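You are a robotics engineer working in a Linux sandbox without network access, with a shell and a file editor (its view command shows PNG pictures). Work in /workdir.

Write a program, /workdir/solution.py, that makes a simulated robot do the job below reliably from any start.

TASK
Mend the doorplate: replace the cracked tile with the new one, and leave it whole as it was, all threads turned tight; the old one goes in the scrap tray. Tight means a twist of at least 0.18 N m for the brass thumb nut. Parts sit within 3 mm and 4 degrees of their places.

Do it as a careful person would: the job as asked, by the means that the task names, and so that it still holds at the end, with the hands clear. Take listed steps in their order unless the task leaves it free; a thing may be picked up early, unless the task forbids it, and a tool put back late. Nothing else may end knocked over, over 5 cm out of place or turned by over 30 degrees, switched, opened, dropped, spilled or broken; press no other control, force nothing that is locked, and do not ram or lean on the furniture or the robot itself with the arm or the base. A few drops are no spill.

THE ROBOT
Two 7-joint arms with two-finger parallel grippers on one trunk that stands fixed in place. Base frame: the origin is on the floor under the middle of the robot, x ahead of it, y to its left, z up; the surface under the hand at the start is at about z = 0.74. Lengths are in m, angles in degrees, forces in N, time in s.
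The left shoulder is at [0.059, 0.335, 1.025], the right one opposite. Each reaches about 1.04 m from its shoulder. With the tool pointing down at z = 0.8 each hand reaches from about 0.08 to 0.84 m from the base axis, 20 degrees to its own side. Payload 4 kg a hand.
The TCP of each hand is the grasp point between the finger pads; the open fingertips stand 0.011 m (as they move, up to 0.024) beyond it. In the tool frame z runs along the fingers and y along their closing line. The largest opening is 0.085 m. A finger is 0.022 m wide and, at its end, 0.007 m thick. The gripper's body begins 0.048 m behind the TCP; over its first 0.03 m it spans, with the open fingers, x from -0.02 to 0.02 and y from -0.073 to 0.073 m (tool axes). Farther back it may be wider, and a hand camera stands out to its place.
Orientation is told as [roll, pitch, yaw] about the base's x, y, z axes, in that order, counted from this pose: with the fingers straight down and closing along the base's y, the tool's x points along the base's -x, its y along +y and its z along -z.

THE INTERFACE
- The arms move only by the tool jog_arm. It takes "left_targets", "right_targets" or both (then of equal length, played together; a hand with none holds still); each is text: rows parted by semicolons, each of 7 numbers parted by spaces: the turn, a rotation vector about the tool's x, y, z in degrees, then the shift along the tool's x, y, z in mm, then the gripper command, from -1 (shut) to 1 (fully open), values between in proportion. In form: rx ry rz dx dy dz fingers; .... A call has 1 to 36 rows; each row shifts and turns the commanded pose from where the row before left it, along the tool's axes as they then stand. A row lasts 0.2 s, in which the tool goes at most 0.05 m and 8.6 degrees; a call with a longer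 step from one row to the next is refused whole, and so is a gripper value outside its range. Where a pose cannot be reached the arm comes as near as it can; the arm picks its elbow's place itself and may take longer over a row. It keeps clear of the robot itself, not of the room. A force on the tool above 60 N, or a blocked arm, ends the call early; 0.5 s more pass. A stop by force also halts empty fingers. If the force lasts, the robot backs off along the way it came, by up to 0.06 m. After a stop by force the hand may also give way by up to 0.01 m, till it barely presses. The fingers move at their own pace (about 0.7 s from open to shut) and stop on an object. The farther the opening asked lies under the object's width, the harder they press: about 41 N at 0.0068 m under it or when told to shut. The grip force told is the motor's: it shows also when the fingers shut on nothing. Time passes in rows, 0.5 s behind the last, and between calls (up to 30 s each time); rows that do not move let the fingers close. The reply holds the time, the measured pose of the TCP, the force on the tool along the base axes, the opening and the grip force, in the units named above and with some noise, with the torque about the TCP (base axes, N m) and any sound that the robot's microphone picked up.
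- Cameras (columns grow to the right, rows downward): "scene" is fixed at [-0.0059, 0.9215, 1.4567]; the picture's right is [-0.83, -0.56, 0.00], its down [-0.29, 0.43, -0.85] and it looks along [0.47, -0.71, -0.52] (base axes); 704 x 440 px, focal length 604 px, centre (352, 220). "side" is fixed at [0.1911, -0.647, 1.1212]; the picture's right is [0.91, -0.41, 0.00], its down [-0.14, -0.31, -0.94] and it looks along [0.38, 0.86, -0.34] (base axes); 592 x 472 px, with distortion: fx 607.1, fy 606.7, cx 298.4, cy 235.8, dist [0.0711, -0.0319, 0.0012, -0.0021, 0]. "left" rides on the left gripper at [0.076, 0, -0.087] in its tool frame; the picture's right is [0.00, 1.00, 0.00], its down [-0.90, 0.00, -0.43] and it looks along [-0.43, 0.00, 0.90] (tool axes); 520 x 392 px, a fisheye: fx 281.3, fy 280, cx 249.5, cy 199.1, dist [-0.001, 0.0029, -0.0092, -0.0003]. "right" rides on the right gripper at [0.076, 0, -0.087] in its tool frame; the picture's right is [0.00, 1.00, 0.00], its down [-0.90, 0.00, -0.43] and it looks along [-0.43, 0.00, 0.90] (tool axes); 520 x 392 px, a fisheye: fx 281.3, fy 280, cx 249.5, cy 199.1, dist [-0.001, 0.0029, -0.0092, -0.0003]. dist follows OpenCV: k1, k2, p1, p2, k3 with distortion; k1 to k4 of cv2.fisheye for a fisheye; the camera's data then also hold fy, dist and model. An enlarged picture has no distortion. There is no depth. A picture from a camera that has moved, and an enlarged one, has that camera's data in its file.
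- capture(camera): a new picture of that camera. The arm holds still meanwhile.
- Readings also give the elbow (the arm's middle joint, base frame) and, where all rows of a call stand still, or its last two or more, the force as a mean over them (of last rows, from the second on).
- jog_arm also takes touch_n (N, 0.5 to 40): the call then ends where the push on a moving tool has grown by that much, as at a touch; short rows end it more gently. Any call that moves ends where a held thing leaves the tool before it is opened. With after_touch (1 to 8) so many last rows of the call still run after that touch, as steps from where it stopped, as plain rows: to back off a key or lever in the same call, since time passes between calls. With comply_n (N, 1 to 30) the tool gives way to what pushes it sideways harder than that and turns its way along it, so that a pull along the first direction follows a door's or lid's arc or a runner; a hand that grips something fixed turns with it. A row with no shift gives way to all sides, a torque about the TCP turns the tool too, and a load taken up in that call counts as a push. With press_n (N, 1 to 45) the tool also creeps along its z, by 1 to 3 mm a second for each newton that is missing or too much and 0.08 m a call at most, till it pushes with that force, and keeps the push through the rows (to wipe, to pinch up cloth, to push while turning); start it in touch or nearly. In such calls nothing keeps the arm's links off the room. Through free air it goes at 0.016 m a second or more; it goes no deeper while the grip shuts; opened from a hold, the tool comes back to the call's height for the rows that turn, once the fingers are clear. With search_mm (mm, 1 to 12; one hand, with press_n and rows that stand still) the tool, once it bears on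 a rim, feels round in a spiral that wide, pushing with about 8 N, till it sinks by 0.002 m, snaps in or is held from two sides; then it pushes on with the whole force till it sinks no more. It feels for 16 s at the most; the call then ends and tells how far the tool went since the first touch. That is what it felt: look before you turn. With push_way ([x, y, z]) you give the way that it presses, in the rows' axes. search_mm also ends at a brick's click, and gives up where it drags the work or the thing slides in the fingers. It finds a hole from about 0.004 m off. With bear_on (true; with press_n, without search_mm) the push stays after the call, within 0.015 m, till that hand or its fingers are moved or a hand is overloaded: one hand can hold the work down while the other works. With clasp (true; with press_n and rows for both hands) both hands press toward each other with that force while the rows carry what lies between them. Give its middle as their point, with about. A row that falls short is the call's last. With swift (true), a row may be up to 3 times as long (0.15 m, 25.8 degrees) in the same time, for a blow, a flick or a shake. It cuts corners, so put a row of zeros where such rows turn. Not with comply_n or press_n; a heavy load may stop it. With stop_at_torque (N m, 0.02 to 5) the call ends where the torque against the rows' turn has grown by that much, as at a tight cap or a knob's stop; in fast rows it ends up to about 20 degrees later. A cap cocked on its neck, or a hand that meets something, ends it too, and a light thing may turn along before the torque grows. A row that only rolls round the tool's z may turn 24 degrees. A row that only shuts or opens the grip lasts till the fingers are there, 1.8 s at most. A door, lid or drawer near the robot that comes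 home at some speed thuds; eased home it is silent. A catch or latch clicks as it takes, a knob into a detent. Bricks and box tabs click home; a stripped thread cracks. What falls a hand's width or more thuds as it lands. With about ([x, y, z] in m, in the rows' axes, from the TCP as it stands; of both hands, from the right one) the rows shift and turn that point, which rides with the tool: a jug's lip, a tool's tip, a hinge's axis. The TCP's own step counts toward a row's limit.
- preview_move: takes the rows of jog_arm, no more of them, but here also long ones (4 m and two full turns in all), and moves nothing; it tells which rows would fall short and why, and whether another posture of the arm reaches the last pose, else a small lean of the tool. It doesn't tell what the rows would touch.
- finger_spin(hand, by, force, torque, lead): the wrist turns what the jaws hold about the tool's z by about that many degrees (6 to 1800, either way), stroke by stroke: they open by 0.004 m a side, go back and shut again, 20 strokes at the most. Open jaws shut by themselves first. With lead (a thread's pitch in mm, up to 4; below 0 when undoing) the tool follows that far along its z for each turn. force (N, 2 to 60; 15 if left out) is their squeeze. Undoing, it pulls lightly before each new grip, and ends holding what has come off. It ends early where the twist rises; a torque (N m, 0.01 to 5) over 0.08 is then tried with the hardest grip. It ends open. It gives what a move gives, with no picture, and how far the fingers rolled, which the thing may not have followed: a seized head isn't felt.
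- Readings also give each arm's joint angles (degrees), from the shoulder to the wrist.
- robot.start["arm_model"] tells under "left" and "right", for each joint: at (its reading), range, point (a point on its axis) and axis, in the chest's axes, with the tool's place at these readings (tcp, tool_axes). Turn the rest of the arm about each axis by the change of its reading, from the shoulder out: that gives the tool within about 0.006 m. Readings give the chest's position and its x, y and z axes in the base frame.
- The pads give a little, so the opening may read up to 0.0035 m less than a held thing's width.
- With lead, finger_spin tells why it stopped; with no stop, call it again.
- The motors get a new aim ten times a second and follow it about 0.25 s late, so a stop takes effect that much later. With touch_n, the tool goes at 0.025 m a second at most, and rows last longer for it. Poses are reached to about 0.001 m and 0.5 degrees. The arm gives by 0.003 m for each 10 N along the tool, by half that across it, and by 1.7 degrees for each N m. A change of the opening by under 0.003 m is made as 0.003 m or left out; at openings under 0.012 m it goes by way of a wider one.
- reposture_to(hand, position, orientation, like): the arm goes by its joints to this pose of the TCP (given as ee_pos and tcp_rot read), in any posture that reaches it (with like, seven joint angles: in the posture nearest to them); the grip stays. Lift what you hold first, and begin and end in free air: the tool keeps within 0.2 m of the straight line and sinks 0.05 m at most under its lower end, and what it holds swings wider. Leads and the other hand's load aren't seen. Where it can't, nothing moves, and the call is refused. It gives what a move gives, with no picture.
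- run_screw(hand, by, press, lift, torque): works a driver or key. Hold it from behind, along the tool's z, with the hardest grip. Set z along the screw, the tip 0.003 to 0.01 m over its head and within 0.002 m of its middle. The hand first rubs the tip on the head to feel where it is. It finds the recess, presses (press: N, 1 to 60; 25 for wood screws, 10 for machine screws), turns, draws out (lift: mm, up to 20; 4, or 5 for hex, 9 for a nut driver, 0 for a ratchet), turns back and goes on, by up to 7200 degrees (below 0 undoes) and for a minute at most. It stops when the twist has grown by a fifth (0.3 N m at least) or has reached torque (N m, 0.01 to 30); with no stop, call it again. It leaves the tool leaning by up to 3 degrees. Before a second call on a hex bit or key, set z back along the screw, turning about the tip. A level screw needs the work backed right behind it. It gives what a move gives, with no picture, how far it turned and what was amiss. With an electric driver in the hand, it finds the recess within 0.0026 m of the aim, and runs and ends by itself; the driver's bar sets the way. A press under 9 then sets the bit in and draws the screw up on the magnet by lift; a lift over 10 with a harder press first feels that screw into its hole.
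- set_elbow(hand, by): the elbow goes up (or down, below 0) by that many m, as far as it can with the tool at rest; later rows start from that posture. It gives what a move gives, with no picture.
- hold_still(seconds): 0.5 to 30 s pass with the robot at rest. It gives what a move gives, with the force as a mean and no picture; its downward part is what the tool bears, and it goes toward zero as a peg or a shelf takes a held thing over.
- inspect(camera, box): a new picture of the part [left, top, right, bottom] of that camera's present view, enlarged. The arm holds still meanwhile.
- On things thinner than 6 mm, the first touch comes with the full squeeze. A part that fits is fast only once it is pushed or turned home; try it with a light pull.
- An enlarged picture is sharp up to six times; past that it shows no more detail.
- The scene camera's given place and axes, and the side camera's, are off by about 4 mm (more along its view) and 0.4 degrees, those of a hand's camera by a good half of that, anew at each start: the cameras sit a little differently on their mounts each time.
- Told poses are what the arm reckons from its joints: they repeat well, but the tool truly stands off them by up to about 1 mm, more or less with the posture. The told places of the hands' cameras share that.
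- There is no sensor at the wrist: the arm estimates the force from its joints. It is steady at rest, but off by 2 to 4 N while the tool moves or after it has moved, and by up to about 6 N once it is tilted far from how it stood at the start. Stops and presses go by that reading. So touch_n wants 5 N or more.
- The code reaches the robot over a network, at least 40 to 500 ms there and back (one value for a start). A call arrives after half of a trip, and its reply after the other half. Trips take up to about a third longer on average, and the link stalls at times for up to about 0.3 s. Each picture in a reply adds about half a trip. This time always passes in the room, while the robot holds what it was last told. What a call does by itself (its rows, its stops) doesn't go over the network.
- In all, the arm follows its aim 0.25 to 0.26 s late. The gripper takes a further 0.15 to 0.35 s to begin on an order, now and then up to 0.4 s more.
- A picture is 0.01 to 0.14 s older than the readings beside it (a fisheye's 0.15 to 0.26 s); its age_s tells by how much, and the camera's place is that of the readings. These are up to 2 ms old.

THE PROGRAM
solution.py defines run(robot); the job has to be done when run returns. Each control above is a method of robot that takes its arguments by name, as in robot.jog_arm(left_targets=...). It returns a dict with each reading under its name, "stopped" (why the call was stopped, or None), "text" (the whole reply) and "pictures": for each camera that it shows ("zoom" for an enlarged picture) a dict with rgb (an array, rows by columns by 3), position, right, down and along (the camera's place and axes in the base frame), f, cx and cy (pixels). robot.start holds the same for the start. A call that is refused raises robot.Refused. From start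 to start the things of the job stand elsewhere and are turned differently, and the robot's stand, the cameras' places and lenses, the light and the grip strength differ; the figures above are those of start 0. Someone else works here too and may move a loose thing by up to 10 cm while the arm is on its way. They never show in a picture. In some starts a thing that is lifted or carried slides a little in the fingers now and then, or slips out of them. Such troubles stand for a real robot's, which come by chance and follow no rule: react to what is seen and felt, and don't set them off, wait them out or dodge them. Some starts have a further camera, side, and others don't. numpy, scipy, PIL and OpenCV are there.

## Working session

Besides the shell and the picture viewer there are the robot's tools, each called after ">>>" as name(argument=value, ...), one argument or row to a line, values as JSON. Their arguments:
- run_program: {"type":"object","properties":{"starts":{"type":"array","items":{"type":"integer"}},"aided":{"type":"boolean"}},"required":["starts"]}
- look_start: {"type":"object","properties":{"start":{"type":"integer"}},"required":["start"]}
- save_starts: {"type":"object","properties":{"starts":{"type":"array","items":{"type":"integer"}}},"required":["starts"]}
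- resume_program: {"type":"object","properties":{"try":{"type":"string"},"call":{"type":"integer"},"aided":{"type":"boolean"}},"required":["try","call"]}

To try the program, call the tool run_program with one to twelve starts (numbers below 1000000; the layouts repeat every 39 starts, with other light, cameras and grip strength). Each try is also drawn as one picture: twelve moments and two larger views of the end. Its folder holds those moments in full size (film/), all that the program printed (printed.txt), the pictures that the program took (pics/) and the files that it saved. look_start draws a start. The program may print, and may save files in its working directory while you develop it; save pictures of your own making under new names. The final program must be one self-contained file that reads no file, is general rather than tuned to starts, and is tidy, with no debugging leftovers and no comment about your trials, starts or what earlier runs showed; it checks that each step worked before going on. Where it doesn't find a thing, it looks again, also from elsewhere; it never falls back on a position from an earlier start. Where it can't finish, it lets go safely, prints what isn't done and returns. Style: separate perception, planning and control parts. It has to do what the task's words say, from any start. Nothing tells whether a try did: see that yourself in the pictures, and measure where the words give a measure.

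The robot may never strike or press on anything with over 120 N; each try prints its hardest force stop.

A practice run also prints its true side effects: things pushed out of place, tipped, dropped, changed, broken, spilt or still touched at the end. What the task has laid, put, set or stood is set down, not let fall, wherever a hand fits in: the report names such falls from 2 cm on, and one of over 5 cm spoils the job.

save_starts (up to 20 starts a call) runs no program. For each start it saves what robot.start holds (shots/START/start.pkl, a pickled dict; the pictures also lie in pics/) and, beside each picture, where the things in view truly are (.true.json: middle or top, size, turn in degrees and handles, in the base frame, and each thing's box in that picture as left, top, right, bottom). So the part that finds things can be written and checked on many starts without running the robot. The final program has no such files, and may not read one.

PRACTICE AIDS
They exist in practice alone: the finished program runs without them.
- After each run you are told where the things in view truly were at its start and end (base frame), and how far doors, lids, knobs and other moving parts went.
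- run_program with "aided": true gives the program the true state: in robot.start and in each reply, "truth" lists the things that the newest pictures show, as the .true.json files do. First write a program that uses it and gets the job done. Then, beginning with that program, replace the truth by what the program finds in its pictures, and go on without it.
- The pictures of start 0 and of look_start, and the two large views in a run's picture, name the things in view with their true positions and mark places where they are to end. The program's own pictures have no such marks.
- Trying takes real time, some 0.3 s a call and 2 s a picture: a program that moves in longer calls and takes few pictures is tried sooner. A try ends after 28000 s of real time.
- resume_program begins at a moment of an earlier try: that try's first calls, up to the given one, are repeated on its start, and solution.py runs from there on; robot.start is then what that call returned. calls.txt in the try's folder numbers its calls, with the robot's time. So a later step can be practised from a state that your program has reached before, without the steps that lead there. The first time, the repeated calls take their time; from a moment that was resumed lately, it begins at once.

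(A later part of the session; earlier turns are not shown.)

```bash
cd /workdir && ls && cat build.sh && wc -l src/*.py dev/debug.py && cat src/00_head.py src/10_parts.py
```

```text
build.sh
dev
list.txt
mont.py
pics
runs
shots
solution.py
src
start0
tools_list.py
tools_list2.py
#!/bin/bash
# build.sh [final]: joins the parts; without "final" the development logging is added
cd /workdir; cat src/[0-9]*.py > dev/sol.py
if [ "$1" = final ]; then cp dev/sol.py solution.py; else cat dev/sol.py dev/debug.py > solution.py; fi
python3 -m pyflakes dev/sol.py 2>/dev/null
   93 src/00_head.py
  118 src/10_parts.py
  312 src/20_perception.py
  124 src/30_planning.py
  245 src/40_control.py
  535 src/50_job.py
   57 dev/debug.py
 1484 total
"""Mend the doorplate: swap its cracked tile for the new one and screw it together again.

The file has five parts: geometry, the shapes of the parts, perception, planning and control,
followed by the job itself. Lengths are in metres and angles in degrees unless a name says
otherwise. A pose is a 4 x 4 matrix in the base frame.
"""
import copy
from contextlib import suppress
from dataclasses import dataclass
from functools import partial

import cv2
import numpy as np
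from scipy import fft, ndimage
from scipy.spatial.transform import Rotation

MM = 0.001


class Trouble(Exception):
    """A step cannot be finished."""


class Slipped(Trouble):
    """The part is not in the fingers."""


class Blocked(Trouble):
    """The hand met something, or could not get where it was sent."""


# ======================================================================================
# Geometry
# ======================================================================================

def pose_at(position=(0, 0, 0), yaw=0.0, tilt=(0, 0)):
    """The pose that is turned by `yaw` about z, then tilted by a level rotation vector."""
    pose = np.eye(4)
    turn = Rotation.from_rotvec([*tilt, 0], degrees=True) * Rotation.from_euler('z', yaw, degrees=True)
    pose[:3, :3] = turn.as_matrix()
    pose[:3, 3] = position
    return pose


def tilt_of(pose):
    axis = np.array([-pose[1, 2], pose[0, 2]])
    size = np.linalg.norm(axis)
    return axis / max(size, 1e-9) * np.degrees(np.arctan2(size, pose[2, 2]))


def yaw_of(pose):
    level = pose_at(tilt=-tilt_of(pose)) @ pose
    return bearing(level[:2, 0])


def bearing(vector):
    return np.degrees(np.arctan2(vector[1], vector[0]))


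def heading(angle):
    return np.array([np.cos(np.radians(angle)), np.sin(np.radians(angle))])


def nearest(angle, to, period=360):
    """The angle plus the whole number of periods that brings it nearest to `to`."""
    return angle + period * round((to - angle) / period)


def moved(pose, shift, turn=(0, 0, 0)):
    """The pose shifted along the base axes and turned about its own origin."""
    result = pose.copy()
    result[:3, :3] = Rotation.from_rotvec(turn, degrees=True).as_matrix() @ pose[:3, :3]
    result[:3, 3] += shift
    return result


def raised(pose, height):
    return moved(pose, (0, 0, height))


def transform(pose, points):
    return np.asarray(points) @ pose[:3, :3].T + pose[:3, 3]


def gap(a, b):
    """The level distance between two poses."""
    return np.linalg.norm(a[:2, 3] - b[:2, 3])


def box(xs, ys, zs):
    return np.array([(x, y, z) for x in xs for y in ys for z in zs])


# ======================================================================================
# Shapes. A part's origin is under its middle, with x along the plate and y up the digits.
# A hand's origin is its TCP, with z up the fingers, y across them and the camera towards -x.
# ======================================================================================

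BRIGHT = np.array([1, 1, 1]) / 3        # weights of red, green and blue by which a part
WARM = np.array([1, 0, -1]) / 1.5       # stands out from what lies around it
RED = np.array([1, -1, 0]) / 1.5

TABLE_Z = 0.74
BACK_TOP = 16 * MM                      # heights over the plate's underside
POCKET_FLOOR = 12 * MM
FRAME_SEAT = 25 * MM
NUT_SEAT = 33 * MM
STUD_TOP = 44 * MM
POCKETS_X = (-49 * MM, 0, 49 * MM)
STUDS_X = (-91 * MM, 91 * MM)
THREAD_PITCH = 1 * MM
THREAD_TURNS = 6
NUT_FLATS = 30                          # the pads lie well on the knurl at every such turn
TRAY_FLOOR = 4 * MM


@dataclass(eq=False)
class Outline:
    """The upright wall of a polygon: points along it, and normals that point out of the material."""
    points: np.ndarray
    normals: np.ndarray
    bottom: float
    top: float
    colour: np.ndarray      # None where the edge may be of either contrast


@dataclass(eq=False)
class Part:
    name: str
    size: tuple             # length, width, height
    symmetry: int           # the turn that leaves its look unchanged; 0 for a round part
    rough: list             # the outlines by which it is found
    outlines: list          # the outlines by which it is measured
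    tips: float = 0.0       # how high over its underside the fingertips hold it

    def hull(self, pose, margin=0.0):
        x, y, z = np.array(self.size) / 2 + margin
        return transform(pose, box((-x, x), (-y, y), (-margin, 2 * z - margin)))


def outline(corners_mm, bottom_mm, top_mm, colour, step_mm=2.0, hole=False):
    """Samples a polygon whose corners run anticlockwise."""
    corners = np.array(corners_mm, float)
    points, normals = [], []
    for start, end in zip(corners, np.roll(corners, -1, axis=0)):
        length = np.linalg.norm(end - start)
        count = max(1, round(length / step_mm))
        for share in (np.arange(count) + 0.5) / count:
            points.append(start + share * (end - start))
            normals.append(np.array([end[1] - start[1], start[0] - end[0]]) / length)
    return Outline(np.array(points) * MM, np.array(normals) * (-1 if hole else 1),
                   bottom_mm * MM, top_mm * MM, colour)


def rectangle(length, width, x=0.0):
    return [(x + length / 2 * a, width / 2 * b) for a, b in ((1, -1), (1, 1), (-1, 1), (-1, -1))]


def circle(diameter, x=0.0, sides=48):
    return [(x, 0) + diameter / 2 / np.cos(np.pi / sides) * heading(360 * k / sides) for k in range(sides)]


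def frame_edges(seat_mm):
    walls = (seat_mm + 0.4, seat_mm + 8, WARM, 3)
    return [outline(rectangle(214, 58), *walls)] + [outline(rectangle(38, 42, x / MM), *walls, hole=True)
                                                    for x in POCKETS_X]


ZIGZAG = [(144.9, -48), (128.9, -32), (149.9, -16), (131.3, 0), (149.6, 16), (130.8, 32), (147.2, 48)]
SEVEN = [(-8.2, -16.6), (-2.4, -16.6), (10.5, 14.6), (10.5, 16.5), (-10.65, 16.5), (-10.65, 7.15),
         (-8.6, 7.15), (-7.5, 11.05), (5.5, 11.05)]

BACK_EDGES = [outline(ZIGZAG + [(-x, -y) for x, y in ZIGZAG], 0, 16, -BRIGHT, 3)]
PLATE_EDGES = BACK_EDGES + frame_edges(25)
BARE_EDGES = BACK_EDGES + [outline(circle(18, x / MM), 25, 25, WARM) for x in STUDS_X]
DIGIT_EDGES = [outline(SEVEN, 13, 13, -WARM, 1)]
TILE_EDGES = DIGIT_EDGES + [outline(rectangle(44, 50), 1, 12, BRIGHT)]
NUT_FACE = [outline(circle(24), 15, 15, None), outline(circle(6.4, sides=24), 15, 15, None)]
TRAY_EDGES = [outline(rectangle(120, 110), 2, 24, RED, 4)]

PLATE = Part('doorplate', (0.3, 0.096, 0.044), 180, PLATE_EDGES, PLATE_EDGES)
BARE_PLATE = Part('doorplate', PLATE.size, 180, BARE_EDGES, BARE_EDGES)
BACK = Part('doorplate', PLATE.size, 180, BACK_EDGES, BACK_EDGES)
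FRAME = Part('tile frame', (0.214, 0.058, 0.008), 180, frame_edges(0), frame_edges(0), 1.5 * MM)
NEW_TILE = Part('new tile', (0.044, 0.05, 0.013), 360, TILE_EDGES, TILE_EDGES, 6 * MM)
OLD_TILE = Part('cracked tile', NEW_TILE.size, 360, TILE_EDGES, TILE_EDGES, NEW_TILE.tips)
DIGIT = Part('digit', NEW_TILE.size, 360, DIGIT_EDGES, DIGIT_EDGES)
NUT = Part('thumb nut', (0.025, 0.025, 0.015), 0, [outline(circle(25.5), 5, 14, WARM)], NUT_FACE, 6 * MM)
STUD_TIP = Part('stud', (0.006, 0.006, 0), 0, [], [outline(circle(4, sides=24), 0, 0, None)])
TRAY = Part('scrap tray', (0.12, 0.11, 0.024), 180, TRAY_EDGES, TRAY_EDGES)

FINGER_WIDTH = 22 * MM
FULL_OPENING = 85 * MM


def finger_reach(opening):
    """How far the fingertips stand beyond the TCP; they swing on links as they shut."""
    return np.sqrt(0.0575 ** 2 - (0.037 - (FULL_OPENING - opening) / 2) ** 2) - 0.033


def gripper_solids(pose, opening):
    """Convex solids that cover the gripper as its own camera sees it."""
    solids = [box((-0.024, 0.024), (-0.075, 0.075), (0.046, 0.08))]
    for side in (-1, 1):
        inner, tip = side * (opening / 2 - 0.0005), -finger_reach(opening) - 0.001
        solids.append(box((-0.012, 0.012), (inner, inner + side * 0.016), (tip, tip + 0.04)))
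        solids.append(np.vstack([box((-0.015, 0.015), (inner, inner + side * 0.03), (tip + 0.04,)),
                                 box((-0.021, 0.021), (side * 0.012, side * 0.08), (0.05,))]))
    return [transform(pose, solid) for solid in solids]
```

```bash
cd /workdir && cat src/20_perception.py src/30_planning.py
```

```text
# ======================================================================================
# Perception
# ======================================================================================

class Camera:
    """A lens, the pose that the robot tells for it, and how it truly sits relative to that pose."""

    def __init__(self, picture, mount=np.eye(4)):
        self.picture = picture
        self.told = np.eye(4)
        self.told[:3] = np.column_stack([picture[key] for key in ('right', 'down', 'along', 'position')])
        self.mount = mount

    @property
    def eye(self):
        return (self.told @ self.mount)[:3, 3]

    def mounted(self, mount):
        other = copy.copy(self)
        other.mount = mount
        return other

    def project(self, points):
        """Pixel coordinates of points; those that the lens cannot see land far outside the picture."""
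        pose = self.told @ self.mount
        x, y, z = np.moveaxis((points - pose[:3, 3]) @ pose[:3, :3], -1, 0)
        lens, dist = self.picture.get('model'), self.picture.get('dist')
        if lens == 'fisheye':
            radius = np.maximum(np.hypot(x, y), 1e-9)
            angle = np.arctan2(radius, z)
            scale = angle * np.polyval([*dist[::-1], 1], np.minimum(angle, 1.2) ** 2) / radius
            a, b = x * scale, y * scale
        else:
            a, b = x / np.maximum(z, 0.01), y / np.maximum(z, 0.01)
            if dist is not None:
                k1, k2, p1, p2, k3 = dist
                square = np.minimum(a * a + b * b, 0.8)
                scale = np.polyval([k3, k2, k1, 1], square)
                a, b = (a * scale + 2 * p1 * a * b + p2 * (square + 2 * a * a),
                        b * scale + 2 * p2 * a * b + p1 * (square + 2 * b * b))
        f = self.picture['f']
        pixels = np.stack([f * a + self.picture['cx'], self.picture.get('fy', f) * b + self.picture['cy']], -1)
        return np.clip(pixels, -20000, 20000)

    def pixel_size(self, point):
        return np.linalg.norm(point - self.eye) / self.picture['f']

    def box_around(self, points):
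        """The part of the picture that holds the points: left, top, right, bottom."""
        pixels = self.project(points)
        size = np.array(self.picture['rgb'].shape[1::-1])
        low, high = np.clip(pixels.min(0), 0, size), np.clip(pixels.max(0), 0, size)
        half = np.maximum((high - low) / 2, 35)
        middle = np.clip((low + high) / 2, half, size - half)
        return [int(value) for value in (*(middle - half), *(middle + half))]


class View(Camera):
    """A picture to measure in. `hidden` lists convex solids that stand in front of the scene."""

    def __init__(self, picture, mount=np.eye(4), hidden=()):
        super().__init__(picture, mount)
        self.rgb = picture['rgb'].astype(np.float32)
        self.clear = np.zeros(self.rgb.shape[:2], np.uint8)
        self.clear[3:-3, 3:-3] = 1
        for solid in hidden:
            self.hide(solid)

    def hide(self, solid):
        shares = np.linspace(0, 1, 5)[:, None, None, None]
        pixels = self.project((shares * solid + (1 - shares) * solid[:, None]).reshape(-1, 3))
        cv2.fillConvexPoly(self.clear, cv2.convexHull(pixels.astype(np.int32)), 0)

    @staticmethod
    def sample(image, pixels):
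        return cv2.remap(image, pixels.astype(np.float32), None, cv2.INTER_LINEAR, borderMode=cv2.BORDER_REPLICATE)

    def sees(self, pixels):
        return self.sample(self.clear, pixels) > 0

    def from_above(self, grid, z):
        """The picture laid out on a level grid at height z, and the cells that it shows."""
        blur = 0.4 * grid.cell / self.pixel_size(np.array([*grid.centre, z]))
        pixels = self.project(np.dstack([grid.xy, np.full(grid.xy.shape[:2], z)]))
        return self.sample(cv2.GaussianBlur(self.rgb, (0, 0), max(blur, 0.3)), pixels), self.sees(pixels)


class Grid:
    """Square cells over a level area; the first index runs along x, the second along y."""

    def __init__(self, centre, reach, cell):
        self.centre, self.cell = np.array(centre[:2]), cell
        self.count = fft.next_fast_len(int(2 * reach / cell) + 1)
        steps = (np.arange(self.count) - self.count // 2) * cell
        self.xy = self.centre + np.stack(np.meshgrid(steps, steps, indexing='ij'), -1)

    def distance_from(self, part, pose):
        """How far each cell is from the part's footprint."""
        beyond = np.abs((self.xy - pose[:2, 3]) @ pose[:2, :2]) - np.array(part.size[:2]) / 2
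        return np.linalg.norm(np.maximum(beyond, 0), axis=-1)


def silhouette_field(view, grid, z, wall):
    """Edge directions, as complex numbers that point into the material, where such a wall would show them.

    A wall that faces the camera ends at its foot, any other at its top.
    """
    to_eye = (view.eye[:2] - grid.xy) @ np.array([1, 1j])
    field = np.zeros(to_eye.shape, np.complex64)
    for height, side in ((wall.top, 1), (wall.bottom, -1)):
        image, seen = view.from_above(grid, z + height)
        dx, dy = np.gradient(cv2.GaussianBlur(image @ wall.colour, (0, 0), 1.0))
        slope = (dx + 1j * dy) * ndimage.binary_erosion(seen, iterations=2)
        field += slope / (np.abs(slope) + 3.0) * (side * (slope * to_eye.conj()).real > 0)
    return field


def match(view, part, centre, reach, count=3):
    """Rough level poses of the part within `reach` of `centre`, by its edges; the likeliest first."""
    length = max(part.size)
    grid = Grid(centre, reach + length / 2, np.clip(length / 35, 1 * MM, 2.5 * MM))
    groups = {}
    for wall in part.rough:
        groups.setdefault((wall.bottom, wall.top, *wall.colour), []).append(wall)
    spectra = [fft.fft2(silhouette_field(view, grid, centre[2], group[0])) for group in groups.values()]
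    best = np.full((grid.count, grid.count), -1.0, np.float32)
    best_yaw = np.zeros_like(best)
    for yaw in np.arange(0, max(part.symmetry, 1), np.degrees(5 * grid.cell / length)):
        turn = np.exp(1j * np.radians(yaw))
        total = 0
        for group, spectrum in zip(groups.values(), spectra):
            points = np.vstack([wall.points for wall in group]) @ np.array([1, 1j]) * turn / grid.cell
            inward = -np.vstack([wall.normals for wall in group]) @ np.array([1, 1j]) * turn
            template = np.zeros(best.shape, np.complex64)
            np.add.at(template, (np.round(points.real).astype(int), np.round(points.imag).astype(int)), inward)
            total = total + spectrum * fft.fft2(template).conj()
        score = fft.ifft2(total).real / sum(len(wall.points) for wall in part.rough)
        best_yaw[score > best] = yaw
        best = np.maximum(best, score)
    best[np.linalg.norm(grid.xy - grid.centre, axis=-1) > reach] = -1
    found = []
    for _ in range(count):
        peak = np.unravel_index(np.argmax(best), best.shape)
        found.append((best[peak], pose_at([*grid.xy[peak], centre[2]], best_yaw[peak])))
        best[np.linalg.norm(grid.xy - grid.xy[peak], axis=-1) < min(part.size[:2]) / 2] = -1
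    return found


@dataclass
class Edges:
    """Points of a part, paired with the edges that a view shows near them."""
    points: np.ndarray      # in the part's frame
    pixels: np.ndarray      # where the edge is seen
    across: np.ndarray      # the edge's normal in the picture
    weight: np.ndarray      # 0 where no edge is seen, 1 at a strong one
    scale: float            # metres per pixel

    def misfit(self, view, pose):
        return np.sum((view.project(transform(pose, self.points)) - self.pixels) * self.across, 1) * self.scale


def find_edges(view, part, pose, reach):
    """Looks up to `reach` to both sides of the part's silhouette for an edge of the right contrast."""
    eye = transform(np.linalg.inv(pose), view.eye)
    points, normals, colours = [], [], []
    for wall in part.outlines:
        facing = np.sum((eye[:2] - wall.points) * wall.normals, 1) > 0
        points.append(np.column_stack([wall.points, np.where(facing, wall.bottom, wall.top)]))
        normals.append(wall.normals)
        colours.append(np.tile(np.zeros(3) if wall.colour is None else wall.colour, (len(facing), 1)))
    points, normals, colours = np.vstack(points), np.vstack(normals), np.vstack(colours)
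    pixels = view.project(transform(pose, points))
    tangents = np.column_stack([-normals[:, 1], normals[:, 0], np.zeros(len(points))])
    along = view.project(transform(pose, points + 0.1 * MM * tangents)) - pixels
    along /= np.linalg.norm(along, axis=1, keepdims=True) + 1e-9
    across = np.column_stack([-along[:, 1], along[:, 0]])

    scale = view.pixel_size(pose[:3, 3])
    span = max(reach / scale, 1.5)
    offsets = np.arange(-np.ceil(span) - 4, np.ceil(span) + 4.1, 0.5)
    lines = pixels[:, None] + offsets[:, None] * across[:, None]
    profile = np.mean([view.sample(view.rgb, lines + k * along[:, None]) for k in (-1.5, -0.5, 0.5, 1.5)], axis=0)
    drop = -2 * ndimage.gaussian_filter1d(profile, 2.0, axis=1, order=1)
    strength = np.where(colours.any(1)[:, None], np.einsum('nkc,nc->nk', drop, colours),
                        np.linalg.norm(drop, axis=2) / np.sqrt(3))
    left, middle, right = strength[:, :-2], strength[:, 1:-1], strength[:, 2:]
    offsets = offsets[1:-1]
    peaks = (middle >= left) & (middle > right) & (np.abs(offsets) <= span) & view.sees(lines)[:, 1:-1]
    merit = np.where(peaks, middle * (1 - 0.6 * (offsets / span) ** 2), 0)
    at = np.arange(len(points)), np.argmax(merit, 1)
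    refined = offsets[at[1]] + 0.25 * (right - left)[at] / np.maximum((2 * middle - left - right)[at], 1e-6)
    weight = np.clip((merit[at] - 1.0) / 4.0, 0, 1)
    shown = view.sees(pixels[:, None])[:, 0]
    refined = np.where(weight > 0, refined, 0)
    return Edges(points[shown], (pixels + refined[:, None] * across)[shown], across[shown], weight[shown], scale)


@dataclass
class Fit:
    pose: np.ndarray
    support: float          # the share of the edges in view that the pictures confirm
    in_view: float          # the share of the edges that are in view
    mount: np.ndarray

    @property
    def good(self):
        return self.support > 0.55 and self.in_view > 0.12


# How far a guess may be off along, and about, the part's own x, y and z.
KNOWN = (2 * MM, 2 * MM, 0.7 * MM, 0.15, 0.15, 2)
LYING = (10 * MM, 10 * MM, 1 * MM, 0.3, 0.3, 10)
LOOSE = (10 * MM, 10 * MM, 10 * MM, 15, 15, 15)
HELD = (5 * MM, 2 * MM, 3 * MM, 1, 8, 1)
MOUNT_PLAY = (3 * MM, 3 * MM, 3 * MM, 0.3, 0.3, 0.3)


def fit(views, part, guess, play, reach=4 * MM, calibrate=False):
    """Refines a pose till the part's edges lie on those in the views.

    With `calibrate`, the way that the camera sits on its mount is refined as well.
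    """
    spread = np.array([*play, *(MOUNT_PLAY if calibrate else ())])

    def unpack(state):
        change = state * spread
        pose = guess @ moved(np.eye(4), change[:3], change[3:6])
        if not calibrate:
            return pose, views
        return pose, [view.mounted(moved(np.eye(4), change[6:9], change[9:])) for view in views]

    def misfit(state):
        pose, cameras = unpack(state)
        return np.concatenate([edges.misfit(camera, pose) for camera, edges in zip(cameras, pairs)])

    state = np.zeros(len(spread))
    for search in reach * np.array([1, 0.7, 0.45, 0.3, 0.2, 0.2]):
        pose, cameras = unpack(state)
        pairs = [find_edges(camera, part, pose, max(search, 0.6 * MM)) for camera in cameras]
        strength = np.concatenate([edges.weight for edges in pairs])
        noise = np.concatenate([np.full(len(edges.weight), np.hypot(0.1 * MM, 0.3 * edges.scale)) for edges in pairs])
        for _ in range(4):
            residual = misfit(state)
            slopes = np.column_stack([misfit(state + 1e-3 * unit) - residual for unit in np.eye(len(state))]) / 1e-3
            weight = strength / (1 + (residual / np.maximum(search / 4, noise)) ** 2) ** 2 / noise ** 2 / 8
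            state = state - np.linalg.solve(slopes.T @ (slopes * weight[:, None]) + np.eye(len(state)),
                                            slopes.T @ (weight * residual) + state)
    confirmed = strength * (np.abs(misfit(state)) < 3 * noise)
    total = len(views) * sum(len(wall.points) for wall in part.outlines)
    pose, cameras = unpack(state)
    return Fit(pose, confirmed.sum() / max(len(confirmed), 1), len(confirmed) / total, cameras[0].mount)


def turned_like(part, pose, guess):
    """Of the poses in which the part looks the same, the one that is turned most like the guess."""
    yaw = nearest(yaw_of(pose), yaw_of(guess), part.symmetry) if part.symmetry else yaw_of(guess)
    return pose_at(pose[:3, 3], yaw, tilt_of(pose))


def measure(view, part, guess, play, reach=15 * MM):
    """The pose of the part within `reach` of the guess, or None if the view does not show it there."""
    best = fit([view], part, guess, play)
    if best.support < 0.9:
        for _, pose in match(view, part, guess[:3, 3], reach, 2):
            start = turned_like(part, pose_at(pose[:3, 3], yaw_of(pose), tilt_of(guess)), guess)
            other = fit([view], part, start, play)
            if other.good and other.support > best.support + 0.05:
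                best = other
    return best.pose if best.good else None


def is_chipped(view, tile):
    """Whether the tile shows the brown chip where its cracks meet."""
    def warmth(x, y):
        patch = box(x + np.linspace(-2, 2, 5), y + np.linspace(-2, 2, 5), (13,)) * MM
        return np.median(view.sample(view.rgb, view.project(transform(tile, patch))[None]) @ WARM)

    return warmth(0, 0) - warmth(-12, -5) > 10


def find_seven(views, plate):
    """The plate's pose with y up its digits, and the x of the pocket that holds the seven."""
    choices = [(plate @ pose_at(yaw=turn), x) for turn in (0, 180) for x in POCKETS_X]
    scores = [fit(views, DIGIT, pose @ pose_at((x, 0, POCKET_FLOOR)), KNOWN, 2 * MM).support for pose, x in choices]
    if max(scores) < 1.4 * sorted(scores)[-2]:
        raise Trouble('the digits of the doorplate cannot be read')
    return choices[int(np.argmax(scores))]


def bare_table(view, grid, plate):
    """The cells that show plain table joined to that around the plate, and the cells that the view shows at all.

    Things and the table's rim have sharp edges, which shadows and patches of sun have not.
    """
    image, seen = view.from_above(grid, plate[2, 3])
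    tone = np.log(image + 10)
    fine, coarse = (np.linalg.norm(np.gradient(cv2.GaussianBlur(tone, (0, 0), blur), axis=(0, 1)), axis=0).max(-1)
                    for blur in (0.7, 2.0))
    distance = grid.distance_from(PLATE, plate)
    around = seen & (distance > 0.02) & (distance < 0.08)
    if not around.any():
        return around, around
    grain = 0.004 + 1.3 * np.percentile(fine[seen], 30)
    tint = tone - np.median(tone[around], axis=0)
    plain = seen & (fine - 1.5 * coarse < grain) & (coarse < 0.07)
    plain = ndimage.binary_erosion(plain, iterations=3) & (np.abs(tint @ WARM) < 0.23) & (tint[..., 1] > -0.9)
    regions, _ = ndimage.label(plain)
    joined = np.isin(regions, regions[around & plain])
    seen = ndimage.binary_erosion(seen, iterations=3)
    return ndimage.binary_dilation(joined, iterations=3) & seen, seen


# ======================================================================================
# Planning
# ======================================================================================

SIDES = {'right': -1, 'left': 1}
WRIST = 0.31                # from the TCP back to the wrist
ARM_LENGTH = 0.728          # from the shoulder to the wrist, with the elbow not quite straight
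UPRIGHT_REACH = 0.695       # from the shoulder to where an upright hand can both look and work
ROLL_RANGE = 180            # how far the hand turns to either side of its middle yaw
LOOK_HEIGHT = 0.055         # how far over a grasp the hand takes its last look
CARRY_HEIGHT = 0.054        # of a carried part over the table: just clear of the nuts


def shoulder(side):
    return np.array([0.059, 0.335 * SIDES[side], 1.025])


def reaches(side, pose):
    return np.linalg.norm(transform(pose, (0, 0, WRIST)) - shoulder(side)) <= ARM_LENGTH


def span(side, points):
    """The level distance from the shoulder to points."""
    return np.linalg.norm(np.asarray(points)[..., :2] - shoulder(side)[:2], axis=-1)


def middle_yaw(side, position):
    """The hand's yaw at this place with its last joint in the middle of its range."""
    return bearing(position - shoulder(side)) + 180 * SIDES[side]


def twist_of(side, pose):
    return abs(nearest(yaw_of(pose) - middle_yaw(side, pose[:3, 3]), 0))


def backed_off(pose, distance):
    return pose @ pose_at((0, 0, distance))


def within_reach(side, pose):
    """The hand pose, drawn towards the shoulder if need be."""
    while not reaches(side, pose):
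        pose = moved(pose, (*(-0.005 * heading(bearing(pose[:3, 3] - shoulder(side)))), 0))
    return pose


@dataclass
class Grasp:
    """A way to hold a part."""
    width: float
    hand: np.ndarray        # the hand's pose in the part's frame
    skew: float = 0.0       # how far the shutting fingers have to turn the part
    plain: bool = True      # upright and across the part, as it has to be held to be fitted


def plain_grasp(part, turn=0):
    return Grasp(part.size[1], pose_at((0, 0, part.tips + finger_reach(part.size[1])), turn))


def leaning_grasp(part, turn, lean, skew):
    """A grasp for a part beyond upright reach: one corner of each pad dips beside it."""
    width = part.size[0 if turn % 180 else 1]
    corner = pose_at((0, 0, 2.5 * MM), turn) @ pose_at(tilt=(0, lean))
    return Grasp(width, corner @ pose_at((-FINGER_WIDTH / 2, 0, finger_reach(width))), skew, False)


def grasp_pose(pose, grasp):
    return pose @ pose_at(yaw=grasp.skew) @ grasp.hand


def choose_grasp(side, part, pose, goal=None):
    """The easiest grasp that this hand reaches, or None."""
    def twist(grasp):
        return max(twist_of(side, place @ grasp.hand) for place in (pose, pose if goal is None else goal))

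    grasps = sorted((plain_grasp(part, turn) for turn in (0, 180)), key=twist)
    if part is not FRAME:
        ways = [(turn, lean, skew) for turn in (0, 90, 180, 270) for lean in range(10, 61, 5)
                for skew in range(-30, 31, 5)]
        grasps += [leaning_grasp(part, *way) for way in sorted(ways, key=lambda way: way[1] + abs(way[2]))]
    for grasp in grasps:
        hand = grasp_pose(pose, grasp)
        if reaches(side, backed_off(hand, LOOK_HEIGHT)) and reaches(side, raised(hand, CARRY_HEIGHT)):
            return grasp
    return None


class Table:
    """Where the table is bare, as several views agree on it."""

    def __init__(self, views, plate):
        self.grid = Grid(plate[:2, 3], 0.42, 3 * MM)
        self.z = plate[2, 3]
        bare, seen = np.sum([bare_table(view, self.grid, plate) for view in views], axis=0)
        self.free = (bare > 0.5 * seen) | (self.grid.distance_from(PLATE, plate) < 0.025)

    def strike_out(self, part, pose):
        self.free &= self.grid.distance_from(part, pose) > 0.02

    def spot(self, part, near, sides, others, yaws, room=0.025, works=((0, 0, 0),)):
        """The pose nearest to `near` that leaves room around the part and lets the hands reach its `works` points."""
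        headroom = ndimage.distance_transform_edt(self.free) * self.grid.cell
        free = self.free.copy()
        for other, pose in others:
            free &= self.grid.distance_from(other, pose) > 0
        best, best_cost = None, np.inf
        for yaw in yaws:
            turn = pose_at(yaw=yaw)
            stamp = Grid((0, 0), max(part.size) / 2 + 2 * room, self.grid.cell).distance_from(part, turn) <= room
            fits = cv2.erode(free.astype(np.uint8), stamp.astype(np.uint8), borderValue=0) > 0
            for side in sides:
                for point in transform(turn, works):
                    distance = span(side, self.grid.xy + point[:2])
                    fits &= (distance < UPRIGHT_REACH - 0.015) & (distance > 0.3)
            cost = np.linalg.norm(self.grid.xy - near[:2, 3], axis=-1) + 3 * np.maximum(0.1 - headroom, 0)
            cost = np.where(fits, cost + abs(yaw - yaws[0]) * 0.5 * MM, np.inf)
            if cost.min() < best_cost:
                cell = np.unravel_index(np.argmin(cost), cost.shape)
                best, best_cost = pose_at([*self.grid.xy[cell], self.z], yaw), cost.min()
        if best is None:
            raise Trouble(f'there is no free place for the {part.name}')
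        return best
```

```bash
cd /workdir && cat src/40_control.py dev/debug.py
```

```text
# ======================================================================================
# Control
# ======================================================================================

TOOL_AXES = np.diag([-1.0, 1.0, -1.0])      # the robot's tool axes in the hand's frame
SQUEEZE = 8 * MM                            # shutting this far under a part's width gives the full grip


class Hand:
    """One arm with its gripper and camera."""

    def __init__(self, robot, side):
        self.robot, self.side = robot, side
        self.reading = robot.start
        self.start = self.pose
        self.aim = self.pose                # the pose that the rows have led to
        self.yaw = self.measured_yaw()      # of the aim, counted without wrapping
        self.opening = FULL_OPENING
        self.camera = Camera(robot.start['pictures'][side])
        self.camera_place = np.linalg.inv(self.pose) @ self.camera.told
        self.calibrated = False
        self.part = None                    # what it holds, by which grasp, and that part's pose in the hand
        self.grasp = None
        self.hold = None
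        self.last_held = None               # where a part was when it slipped

    @property
    def pose(self):
        pose = pose_at(self.reading[f'{self.side}_ee_pos'])
        pose[:3, :3] = Rotation.from_euler('xyz', self.reading[f'{self.side}_tcp_rot'], degrees=True).as_matrix()
        return pose

    @property
    def width(self):
        return self.reading[f'{self.side}_grip_width']

    @property
    def part_pose(self):
        return self.pose @ self.hold

    def wait(self):
        self.reading = self.robot.hold_still(seconds=0.5)

    def torque(self):
        """The torque on the hand about the vertical, read at rest."""
        self.wait()
        return self.reading[f'{self.side}_ft_torque'][2]

    def look(self, points=None):
        """A view of the points, enlarged; without points, the whole view."""
        self.wait()
        self.camera.told = self.pose @ self.camera_place
        picture = take_picture(self.robot, self.side, self.camera, points)
        return View(picture, self.camera.mount, gripper_solids(self.pose, self.width))

    def row_to(self, pose):
        """The row that takes the aim to the pose, as exactly as the robot reads it."""
        step = np.linalg.inv(self.aim) @ pose
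        turn = np.round(Rotation.from_matrix(step[:3, :3]).as_rotvec(degrees=True), 1)
        return self.row(turn, np.round(step[:3, 3] / MM, 1))

    def row(self, turn=(0, 0, 0), shift_mm=(0, 0, 0)):
        self.aim = self.aim @ moved(np.eye(4), np.multiply(shift_mm, MM), turn)
        numbers = [*TOOL_AXES @ turn, *TOOL_AXES @ shift_mm]
        return ' '.join(f'{number:.1f}' for number in numbers) + f' {2 * self.opening / FULL_OPENING - 1:.3f}'

    def send(self, rows, **stops):
        """Plays the rows and returns whether one of the given stops ended them early."""
        stopped = None
        while rows and not stopped:
            self.reading = self.robot.jog_arm(**{f'{self.side}_targets': ';'.join(rows[:36])}, **stops)
            rows, stopped = rows[36:], self.reading['stopped']
        if stopped:
            self.take_stock(stopped, expected=bool(stops))
        self.check_hold()
        return bool(stopped)

    def take_stock(self, stopped, expected):
        """After a stop, the robot goes on from where the hand stands."""
        self.aim = self.pose
        self.yaw = self.measured_yaw()
        if not expected:
            self.wait()
            self.check_hold()
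            raise Blocked(f'the {self.side} hand was stopped: {stopped}')

    def measured_yaw(self):
        roll = SIDES[self.side] * self.reading[f'{self.side}_joint angles'][6]
        return nearest(yaw_of(self.pose), middle_yaw(self.side, self.pose[:3, 3]) - roll)

    def check_hold(self):
        if self.part and self.width < self.grasp.width - 5 * MM:
            part, self.part, self.last_held = self.part, None, self.part_pose
            raise Slipped(f'the {part.name} slipped out of the fingers')

    def move(self, goal, step=40 * MM, **stops):
        """Goes to the goal in a straight line, turning whichever way the wrist allows."""
        middle = middle_yaw(self.side, goal[:3, 3])
        yaw = nearest(yaw_of(goal), self.yaw)
        if abs(yaw - middle) > ROLL_RANGE + (15 if abs(yaw - self.yaw) < 15 else 0):
            yaw = nearest(yaw, middle)
        start = np.array([*self.aim[:3, 3], self.yaw, *tilt_of(self.aim)])
        change = np.array([*goal[:3, 3], yaw, *tilt_of(goal)]) - start
        count = int(max(np.linalg.norm(change[:3]) / step, np.linalg.norm(change[3:]) / 8)) + 1
        ways = [start + change * (k + 1) / count for k in range(count)]
        self.yaw = yaw
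        return self.send([self.row_to(pose_at(way[:3], way[3], way[4:])) for way in ways], **stops)

    def go(self, goal, step=40 * MM):
        """Moves through free air and checks that the hand got there."""
        self.move(goal, step)
        miss = np.linalg.norm(self.pose[:3, 3] - goal[:3, 3])
        if miss > 1.5 * MM:
            self.wait()
            self.aim[:3, 3] = self.pose[:3, 3]
            self.move(goal, step)
            if np.linalg.norm(self.pose[:3, 3] - goal[:3, 3]) > 8 * MM:
                raise Blocked(f'the {self.side} hand cannot reach its goal')

    def travel(self, goal, height):
        """Goes up, over and down to the goal, with the TCP no lower than `height` on the way."""
        for pose in (self.aim, goal):
            if pose[2, 3] < height - 3 * MM and gap(self.aim, goal) > 10 * MM:
                self.go(raised(pose, height - pose[2, 3]))
        self.go(goal)

    def settle(self, goal):
        """Brings the hand within a fraction of a millimetre of the goal, sideways."""
        self.go(goal, 10 * MM)
        for _ in range(6):
            miss = goal[:3, 3] - self.pose[:3, 3]
            if np.linalg.norm(miss[:2]) < 0.25 * MM:
                return
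            self.aim[:2, 3] -= miss[:2] * 0.7
            self.move(goal)

    def feel(self, goal):
        """Creeps towards the goal till the hand touches something; returns how far short it stopped."""
        self.move(goal, 2 * MM, touch_n=5)
        return self.pose[2, 3] - goal[2, 3]

    def wiggle(self, radius):
        """Leans lightly on what it touches and circles once, so that a chamfer can take hold."""
        centre = raised(self.aim, -1 * MM)
        turns = [moved(centre, (*radius * heading(angle), 0)) for angle in range(0, 405, 45)]
        self.send([self.row_to(pose) for pose in [centre, *turns, centre]])

    def roll(self, angle, rise=0.0, step=23.0, opening=None, **stops):
        """Turns about the fingers' axis, rising evenly; returns whether one of the stops ended it."""
        rows = []
        if opening:
            self.opening = opening
            rows.append(self.row())
        count = int(max(abs(angle) / step, abs(rise) / (2 * MM))) + 1
        turns, rises = (np.diff(np.round(np.linspace(0, total, count + 1), 1)) for total in (angle, rise / MM))
        self.yaw += angle
        return self.send(rows + [self.row((0, 0, turn), (0, 0, up)) for turn, up in zip(turns, rises)], **stops)

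    def set_opening(self, opening):
        self.opening = min(opening, FULL_OPENING)
        self.send([self.row()])

    def shut_on(self, part, grasp):
        self.set_opening(grasp.width - SQUEEZE)
        if abs(self.width - grasp.width + 1 * MM) > 3.5 * MM:
            raise Slipped(f'the fingers did not get hold of the {part.name}')
        self.part, self.grasp, self.hold = part, grasp, np.linalg.inv(grasp.hand)

    def let_go(self, room=14 * MM):
        self.part = None
        self.set_opening(self.width + room)

    def rest(self):
        """Draws the hand up and back, out of the other one's way."""
        place = shoulder(self.side) + (0.25, 0, -0.03)
        twist = np.clip(self.yaw - middle_yaw(self.side, self.aim[:3, 3]), -160, 160)
        self.go(within_reach(self.side, raised(self.aim, max(TABLE_Z + 0.16 - self.aim[2, 3], 0))))
        self.go(pose_at(place, middle_yaw(self.side, place) + twist))


def take_picture(robot, name, camera, points=None):
    if points is None:
        return robot.capture(camera=name)['pictures'][name]
    return robot.inspect(camera=name, box=camera.box_around(points))['pictures']['zoom']


NUT_OPENING = 35 * MM
NUT_SHUT = NUT.size[1] - SQUEEZE
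TIGHT = 0.27                # N m: the twist asked for, with a margin for the arm's coarse sense of torque


def stroke_end(hand, flats, way):
    """The yaw near one end of the wrist's range at which the pads meet the nut's flats."""
    return nearest(flats, middle_yaw(hand.side, hand.aim[:3, 3]) + 160 * way, NUT_FLATS)


def wind(hand, yaw, height):
    """Turns the open fingers round the nut to a new yaw and height."""
    hand.roll(yaw - hand.yaw, height - hand.aim[2, 3], opening=NUT_OPENING)


def turn_nut(hand, angle, press, step=23.0, **stops):
    """Grips the nut, leans on it to keep the loose plate still, and turns it along its thread."""
    hand.opening = NUT_SHUT
    hand.send([hand.row(), hand.row(shift_mm=(0, 0, -press / MM))])
    if hand.width < NUT.size[1] - 5 * MM:
        raise Slipped('the thumb nut is not between the fingers')
    return hand.roll(angle, angle / 360 * THREAD_PITCH, step, **stops)


def unscrew(hand, seat, turns):
    """Turns the nut off, stroke by stroke, and keeps hold of it. `seat` is the hand's pose at the tight nut."""
    turned = 0
    while turned < turns * 360:
        wind(hand, stroke_end(hand, yaw_of(seat), -1), seat[2, 3] + min(turned / 360, THREAD_TURNS) * THREAD_PITCH)
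        angle = stroke_end(hand, yaw_of(seat), 1) - hand.yaw
        turn_nut(hand, angle, 0)
        turned += angle
    hand.shut_on(NUT, plain_grasp(NUT))


def screw_down(hand, seat):
    """Turns the held nut down from the start of its thread; returns the twist reached, 0 if it never got tight."""
    hand.part = None
    flats, turned, twist = hand.yaw, 0, 0
    while turned < (THREAD_TURNS + 4) * 360 and twist < TIGHT:
        to_go = max(THREAD_TURNS * 360 - turned, 0)
        height = seat[2, 3] + to_go / 360 * THREAD_PITCH
        end = stroke_end(hand, flats, -1)
        if hand.yaw - end < NUT_FLATS:
            wind(hand, stroke_end(hand, hand.yaw, 1), height)
        elif turned:
            hand.go(pose_at([*seat[:2, 3], height], hand.yaw))
        start = hand.yaw
        near_seat = to_go - (start - end) < 180
        stopped = turn_nut(hand, end - start, *((4 * MM, 6) if near_seat else (1.5 * MM, 23)), stop_at_torque=0.15)
        turned += max(start - hand.yaw, NUT_FLATS * stopped)
        if stopped:
            loaded = hand.torque()
            hand.set_opening(NUT_OPENING)
            twist = loaded - hand.torque()
    hand.set_opening(NUT_OPENING)
    return twist if twist >= TIGHT else 0




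# ---------------- development logging (not part of the final file) ----------------
import pickle, traceback, time as _time
np.set_printoptions(precision=1, suppress=True, linewidth=200)
_LOG = open('log.txt', 'w', buffering=1)
_S = {'t': 0, 'calls': 0, 'pics': [], 'depth': 0}
def _p(*a): print('%6.1f c%d' % (_S['t'], _S['calls']), *a, file=_LOG)
def _d(p): return 'None' if p is None else '%s y%.1f t%s' % (p[:3, 3] * 1000, yaw_of(p), tilt_of(p))
class _Robot:
    def __init__(s, r): s.r = r; s.start = r.start; s.Refused = r.Refused
    def __getattr__(s, n):
        def f(**k):
            try: out = getattr(s.r, n)(**k)
            except s.r.Refused as e: _p('REFUSED', n, k, e); raise
            _S['calls'] += 1; _S['t'] = out.get('time_s', _S['t'])
            if out.get('stopped') and 'as much as was asked' not in out['stopped']: _p('   stopped:', out['stopped'][:200])
            for key in out:
                if 'sound' in key or 'heard' in key: _p('   SOUND', key, out[key])
            return out
        return f
def _wrap(owner, name, say):
    old = getattr(owner, name) if owner else globals()[name]
    def new(*a, **k):
        out = old(*a, **k); text = say(out, *a, **k)
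        if text: _p(text)
        return out
    setattr(owner, name, new) if owner else globals().__setitem__(name, new)
_wrap(None, 'fit', lambda o, views, part, guess, *a, **k: '      fit %s %.2f/%.2f %s d%s' % (part.name, o.support, o.in_view, _d(o.pose), (o.pose[:3, 3] - guess[:3, 3]) * 1000) + (' mount %s' % _d(o.mount) if k.get('calibrate') else ''))
_wrap(None, 'measure', lambda o, view, part, *a, **k: '    MEASURE FAILED %s' % part.name if o is None else None)
_wrap(None, 'match', lambda o, view, part, c, reach, *a, **k: '      match %s r%.2f %s' % (part.name, reach, ' '.join('%.2f%s' % (s, p[:2, 3] * 1000) for s, p in o)))
_wrap(None, 'choose_grasp', lambda o, side, part, *a, **k: None if o is None or o.plain else '    grasp %s skew %d %s' % (side, o.skew, _d(o.hand)))
_wrap(Hand, 'feel', lambda o, h, goal: '  feel %s short %.1f xy%s F%s w%.1f %s' % (h.side, o * 1000, (h.pose[:2, 3] - goal[:2, 3]) * 1000, np.array(h.reading[h.side + '_ft_force']), h.width * 1000, 'touch' if h.reading['stopped'] else ''))
_wrap(Hand, 'settle', lambda o, h, goal: '  settle err%s yaw %.2f' % ((h.pose[:3, 3] - goal[:3, 3]) * 1000, nearest(yaw_of(h.pose) - yaw_of(goal), 0)))
_wrap(Hand, 'torque', lambda o, h: '  torque %.3f F%s z%.1f' % (o, np.array(h.reading[h.side + '_ft_force']), h.pose[2, 3] * 1000))
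_wrap(Hand, 'shut_on', lambda o, h, part, g: '  shut %s w%.1f f%.0f %s' % (part.name, h.width * 1000, h.reading[h.side + '_gripper_force'], _d(h.pose)))
_wrap(Hand, 'wiggle', lambda o, h, r: '  WIGGLE z%.1f' % (h.pose[2, 3] * 1000))
_wrap(None, 'turn_nut', lambda o, h, angle, *a, **k: '  turn %.0f stop %s yaw %.0f w%.1f z%.1f F%s T%.2f j7 %.0f' % (angle, o, h.yaw, h.width * 1000, h.pose[2, 3] * 1000, np.array(h.reading[h.side + '_ft_force']), h.reading[h.side + '_ft_torque'][2], h.reading[h.side + '_joint angles'][6]))
_wrap(Job, 'see_hold', lambda o, j, h, *a: '  hold %s' % _d(h.hold))
_wrap(Job, 'park', lambda o, j, h, *a: '  parked %s' % _d(o))
_wrap(Job, 'feel_height', lambda o, j: '  level %.1f' % (j.bench.z * 1000))
_wrap(Job, 'slide_plate', lambda o, j, g: '  SLID to %s' % _d(j.bench.plate))
_steps = Job.steps
def _logged(job):
    def one(name, step):
        def f():
            _p('==', name, _d(job.bench.plate))
            pickle.dump({'bench': {k: v for k, v in vars(job.bench).items() if k in ('z', 'plate', 'plate_home')}, 'things': {k: (p.name, q) for k, (p, q) in job.bench.things.items()}}, open('state_%03d.pkl' % _S['calls'], 'wb'))
            try: step()
            except Exception: _p(traceback.format_exc()); raise
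            if name.startswith('measuring'): cv2.imwrite('table.png', job.bench.table.free[::-1, ::-1].astype('u1') * 255)
        return name, f
    return [one(*s) for s in _steps(job)]
Job.steps = _logged
_run = run
def run(robot):
    t = _time.time(); _run(_Robot(robot)); _p('end'); print('sim %.0f s, real %.0f s' % (_S['t'], _time.time() - t))
```

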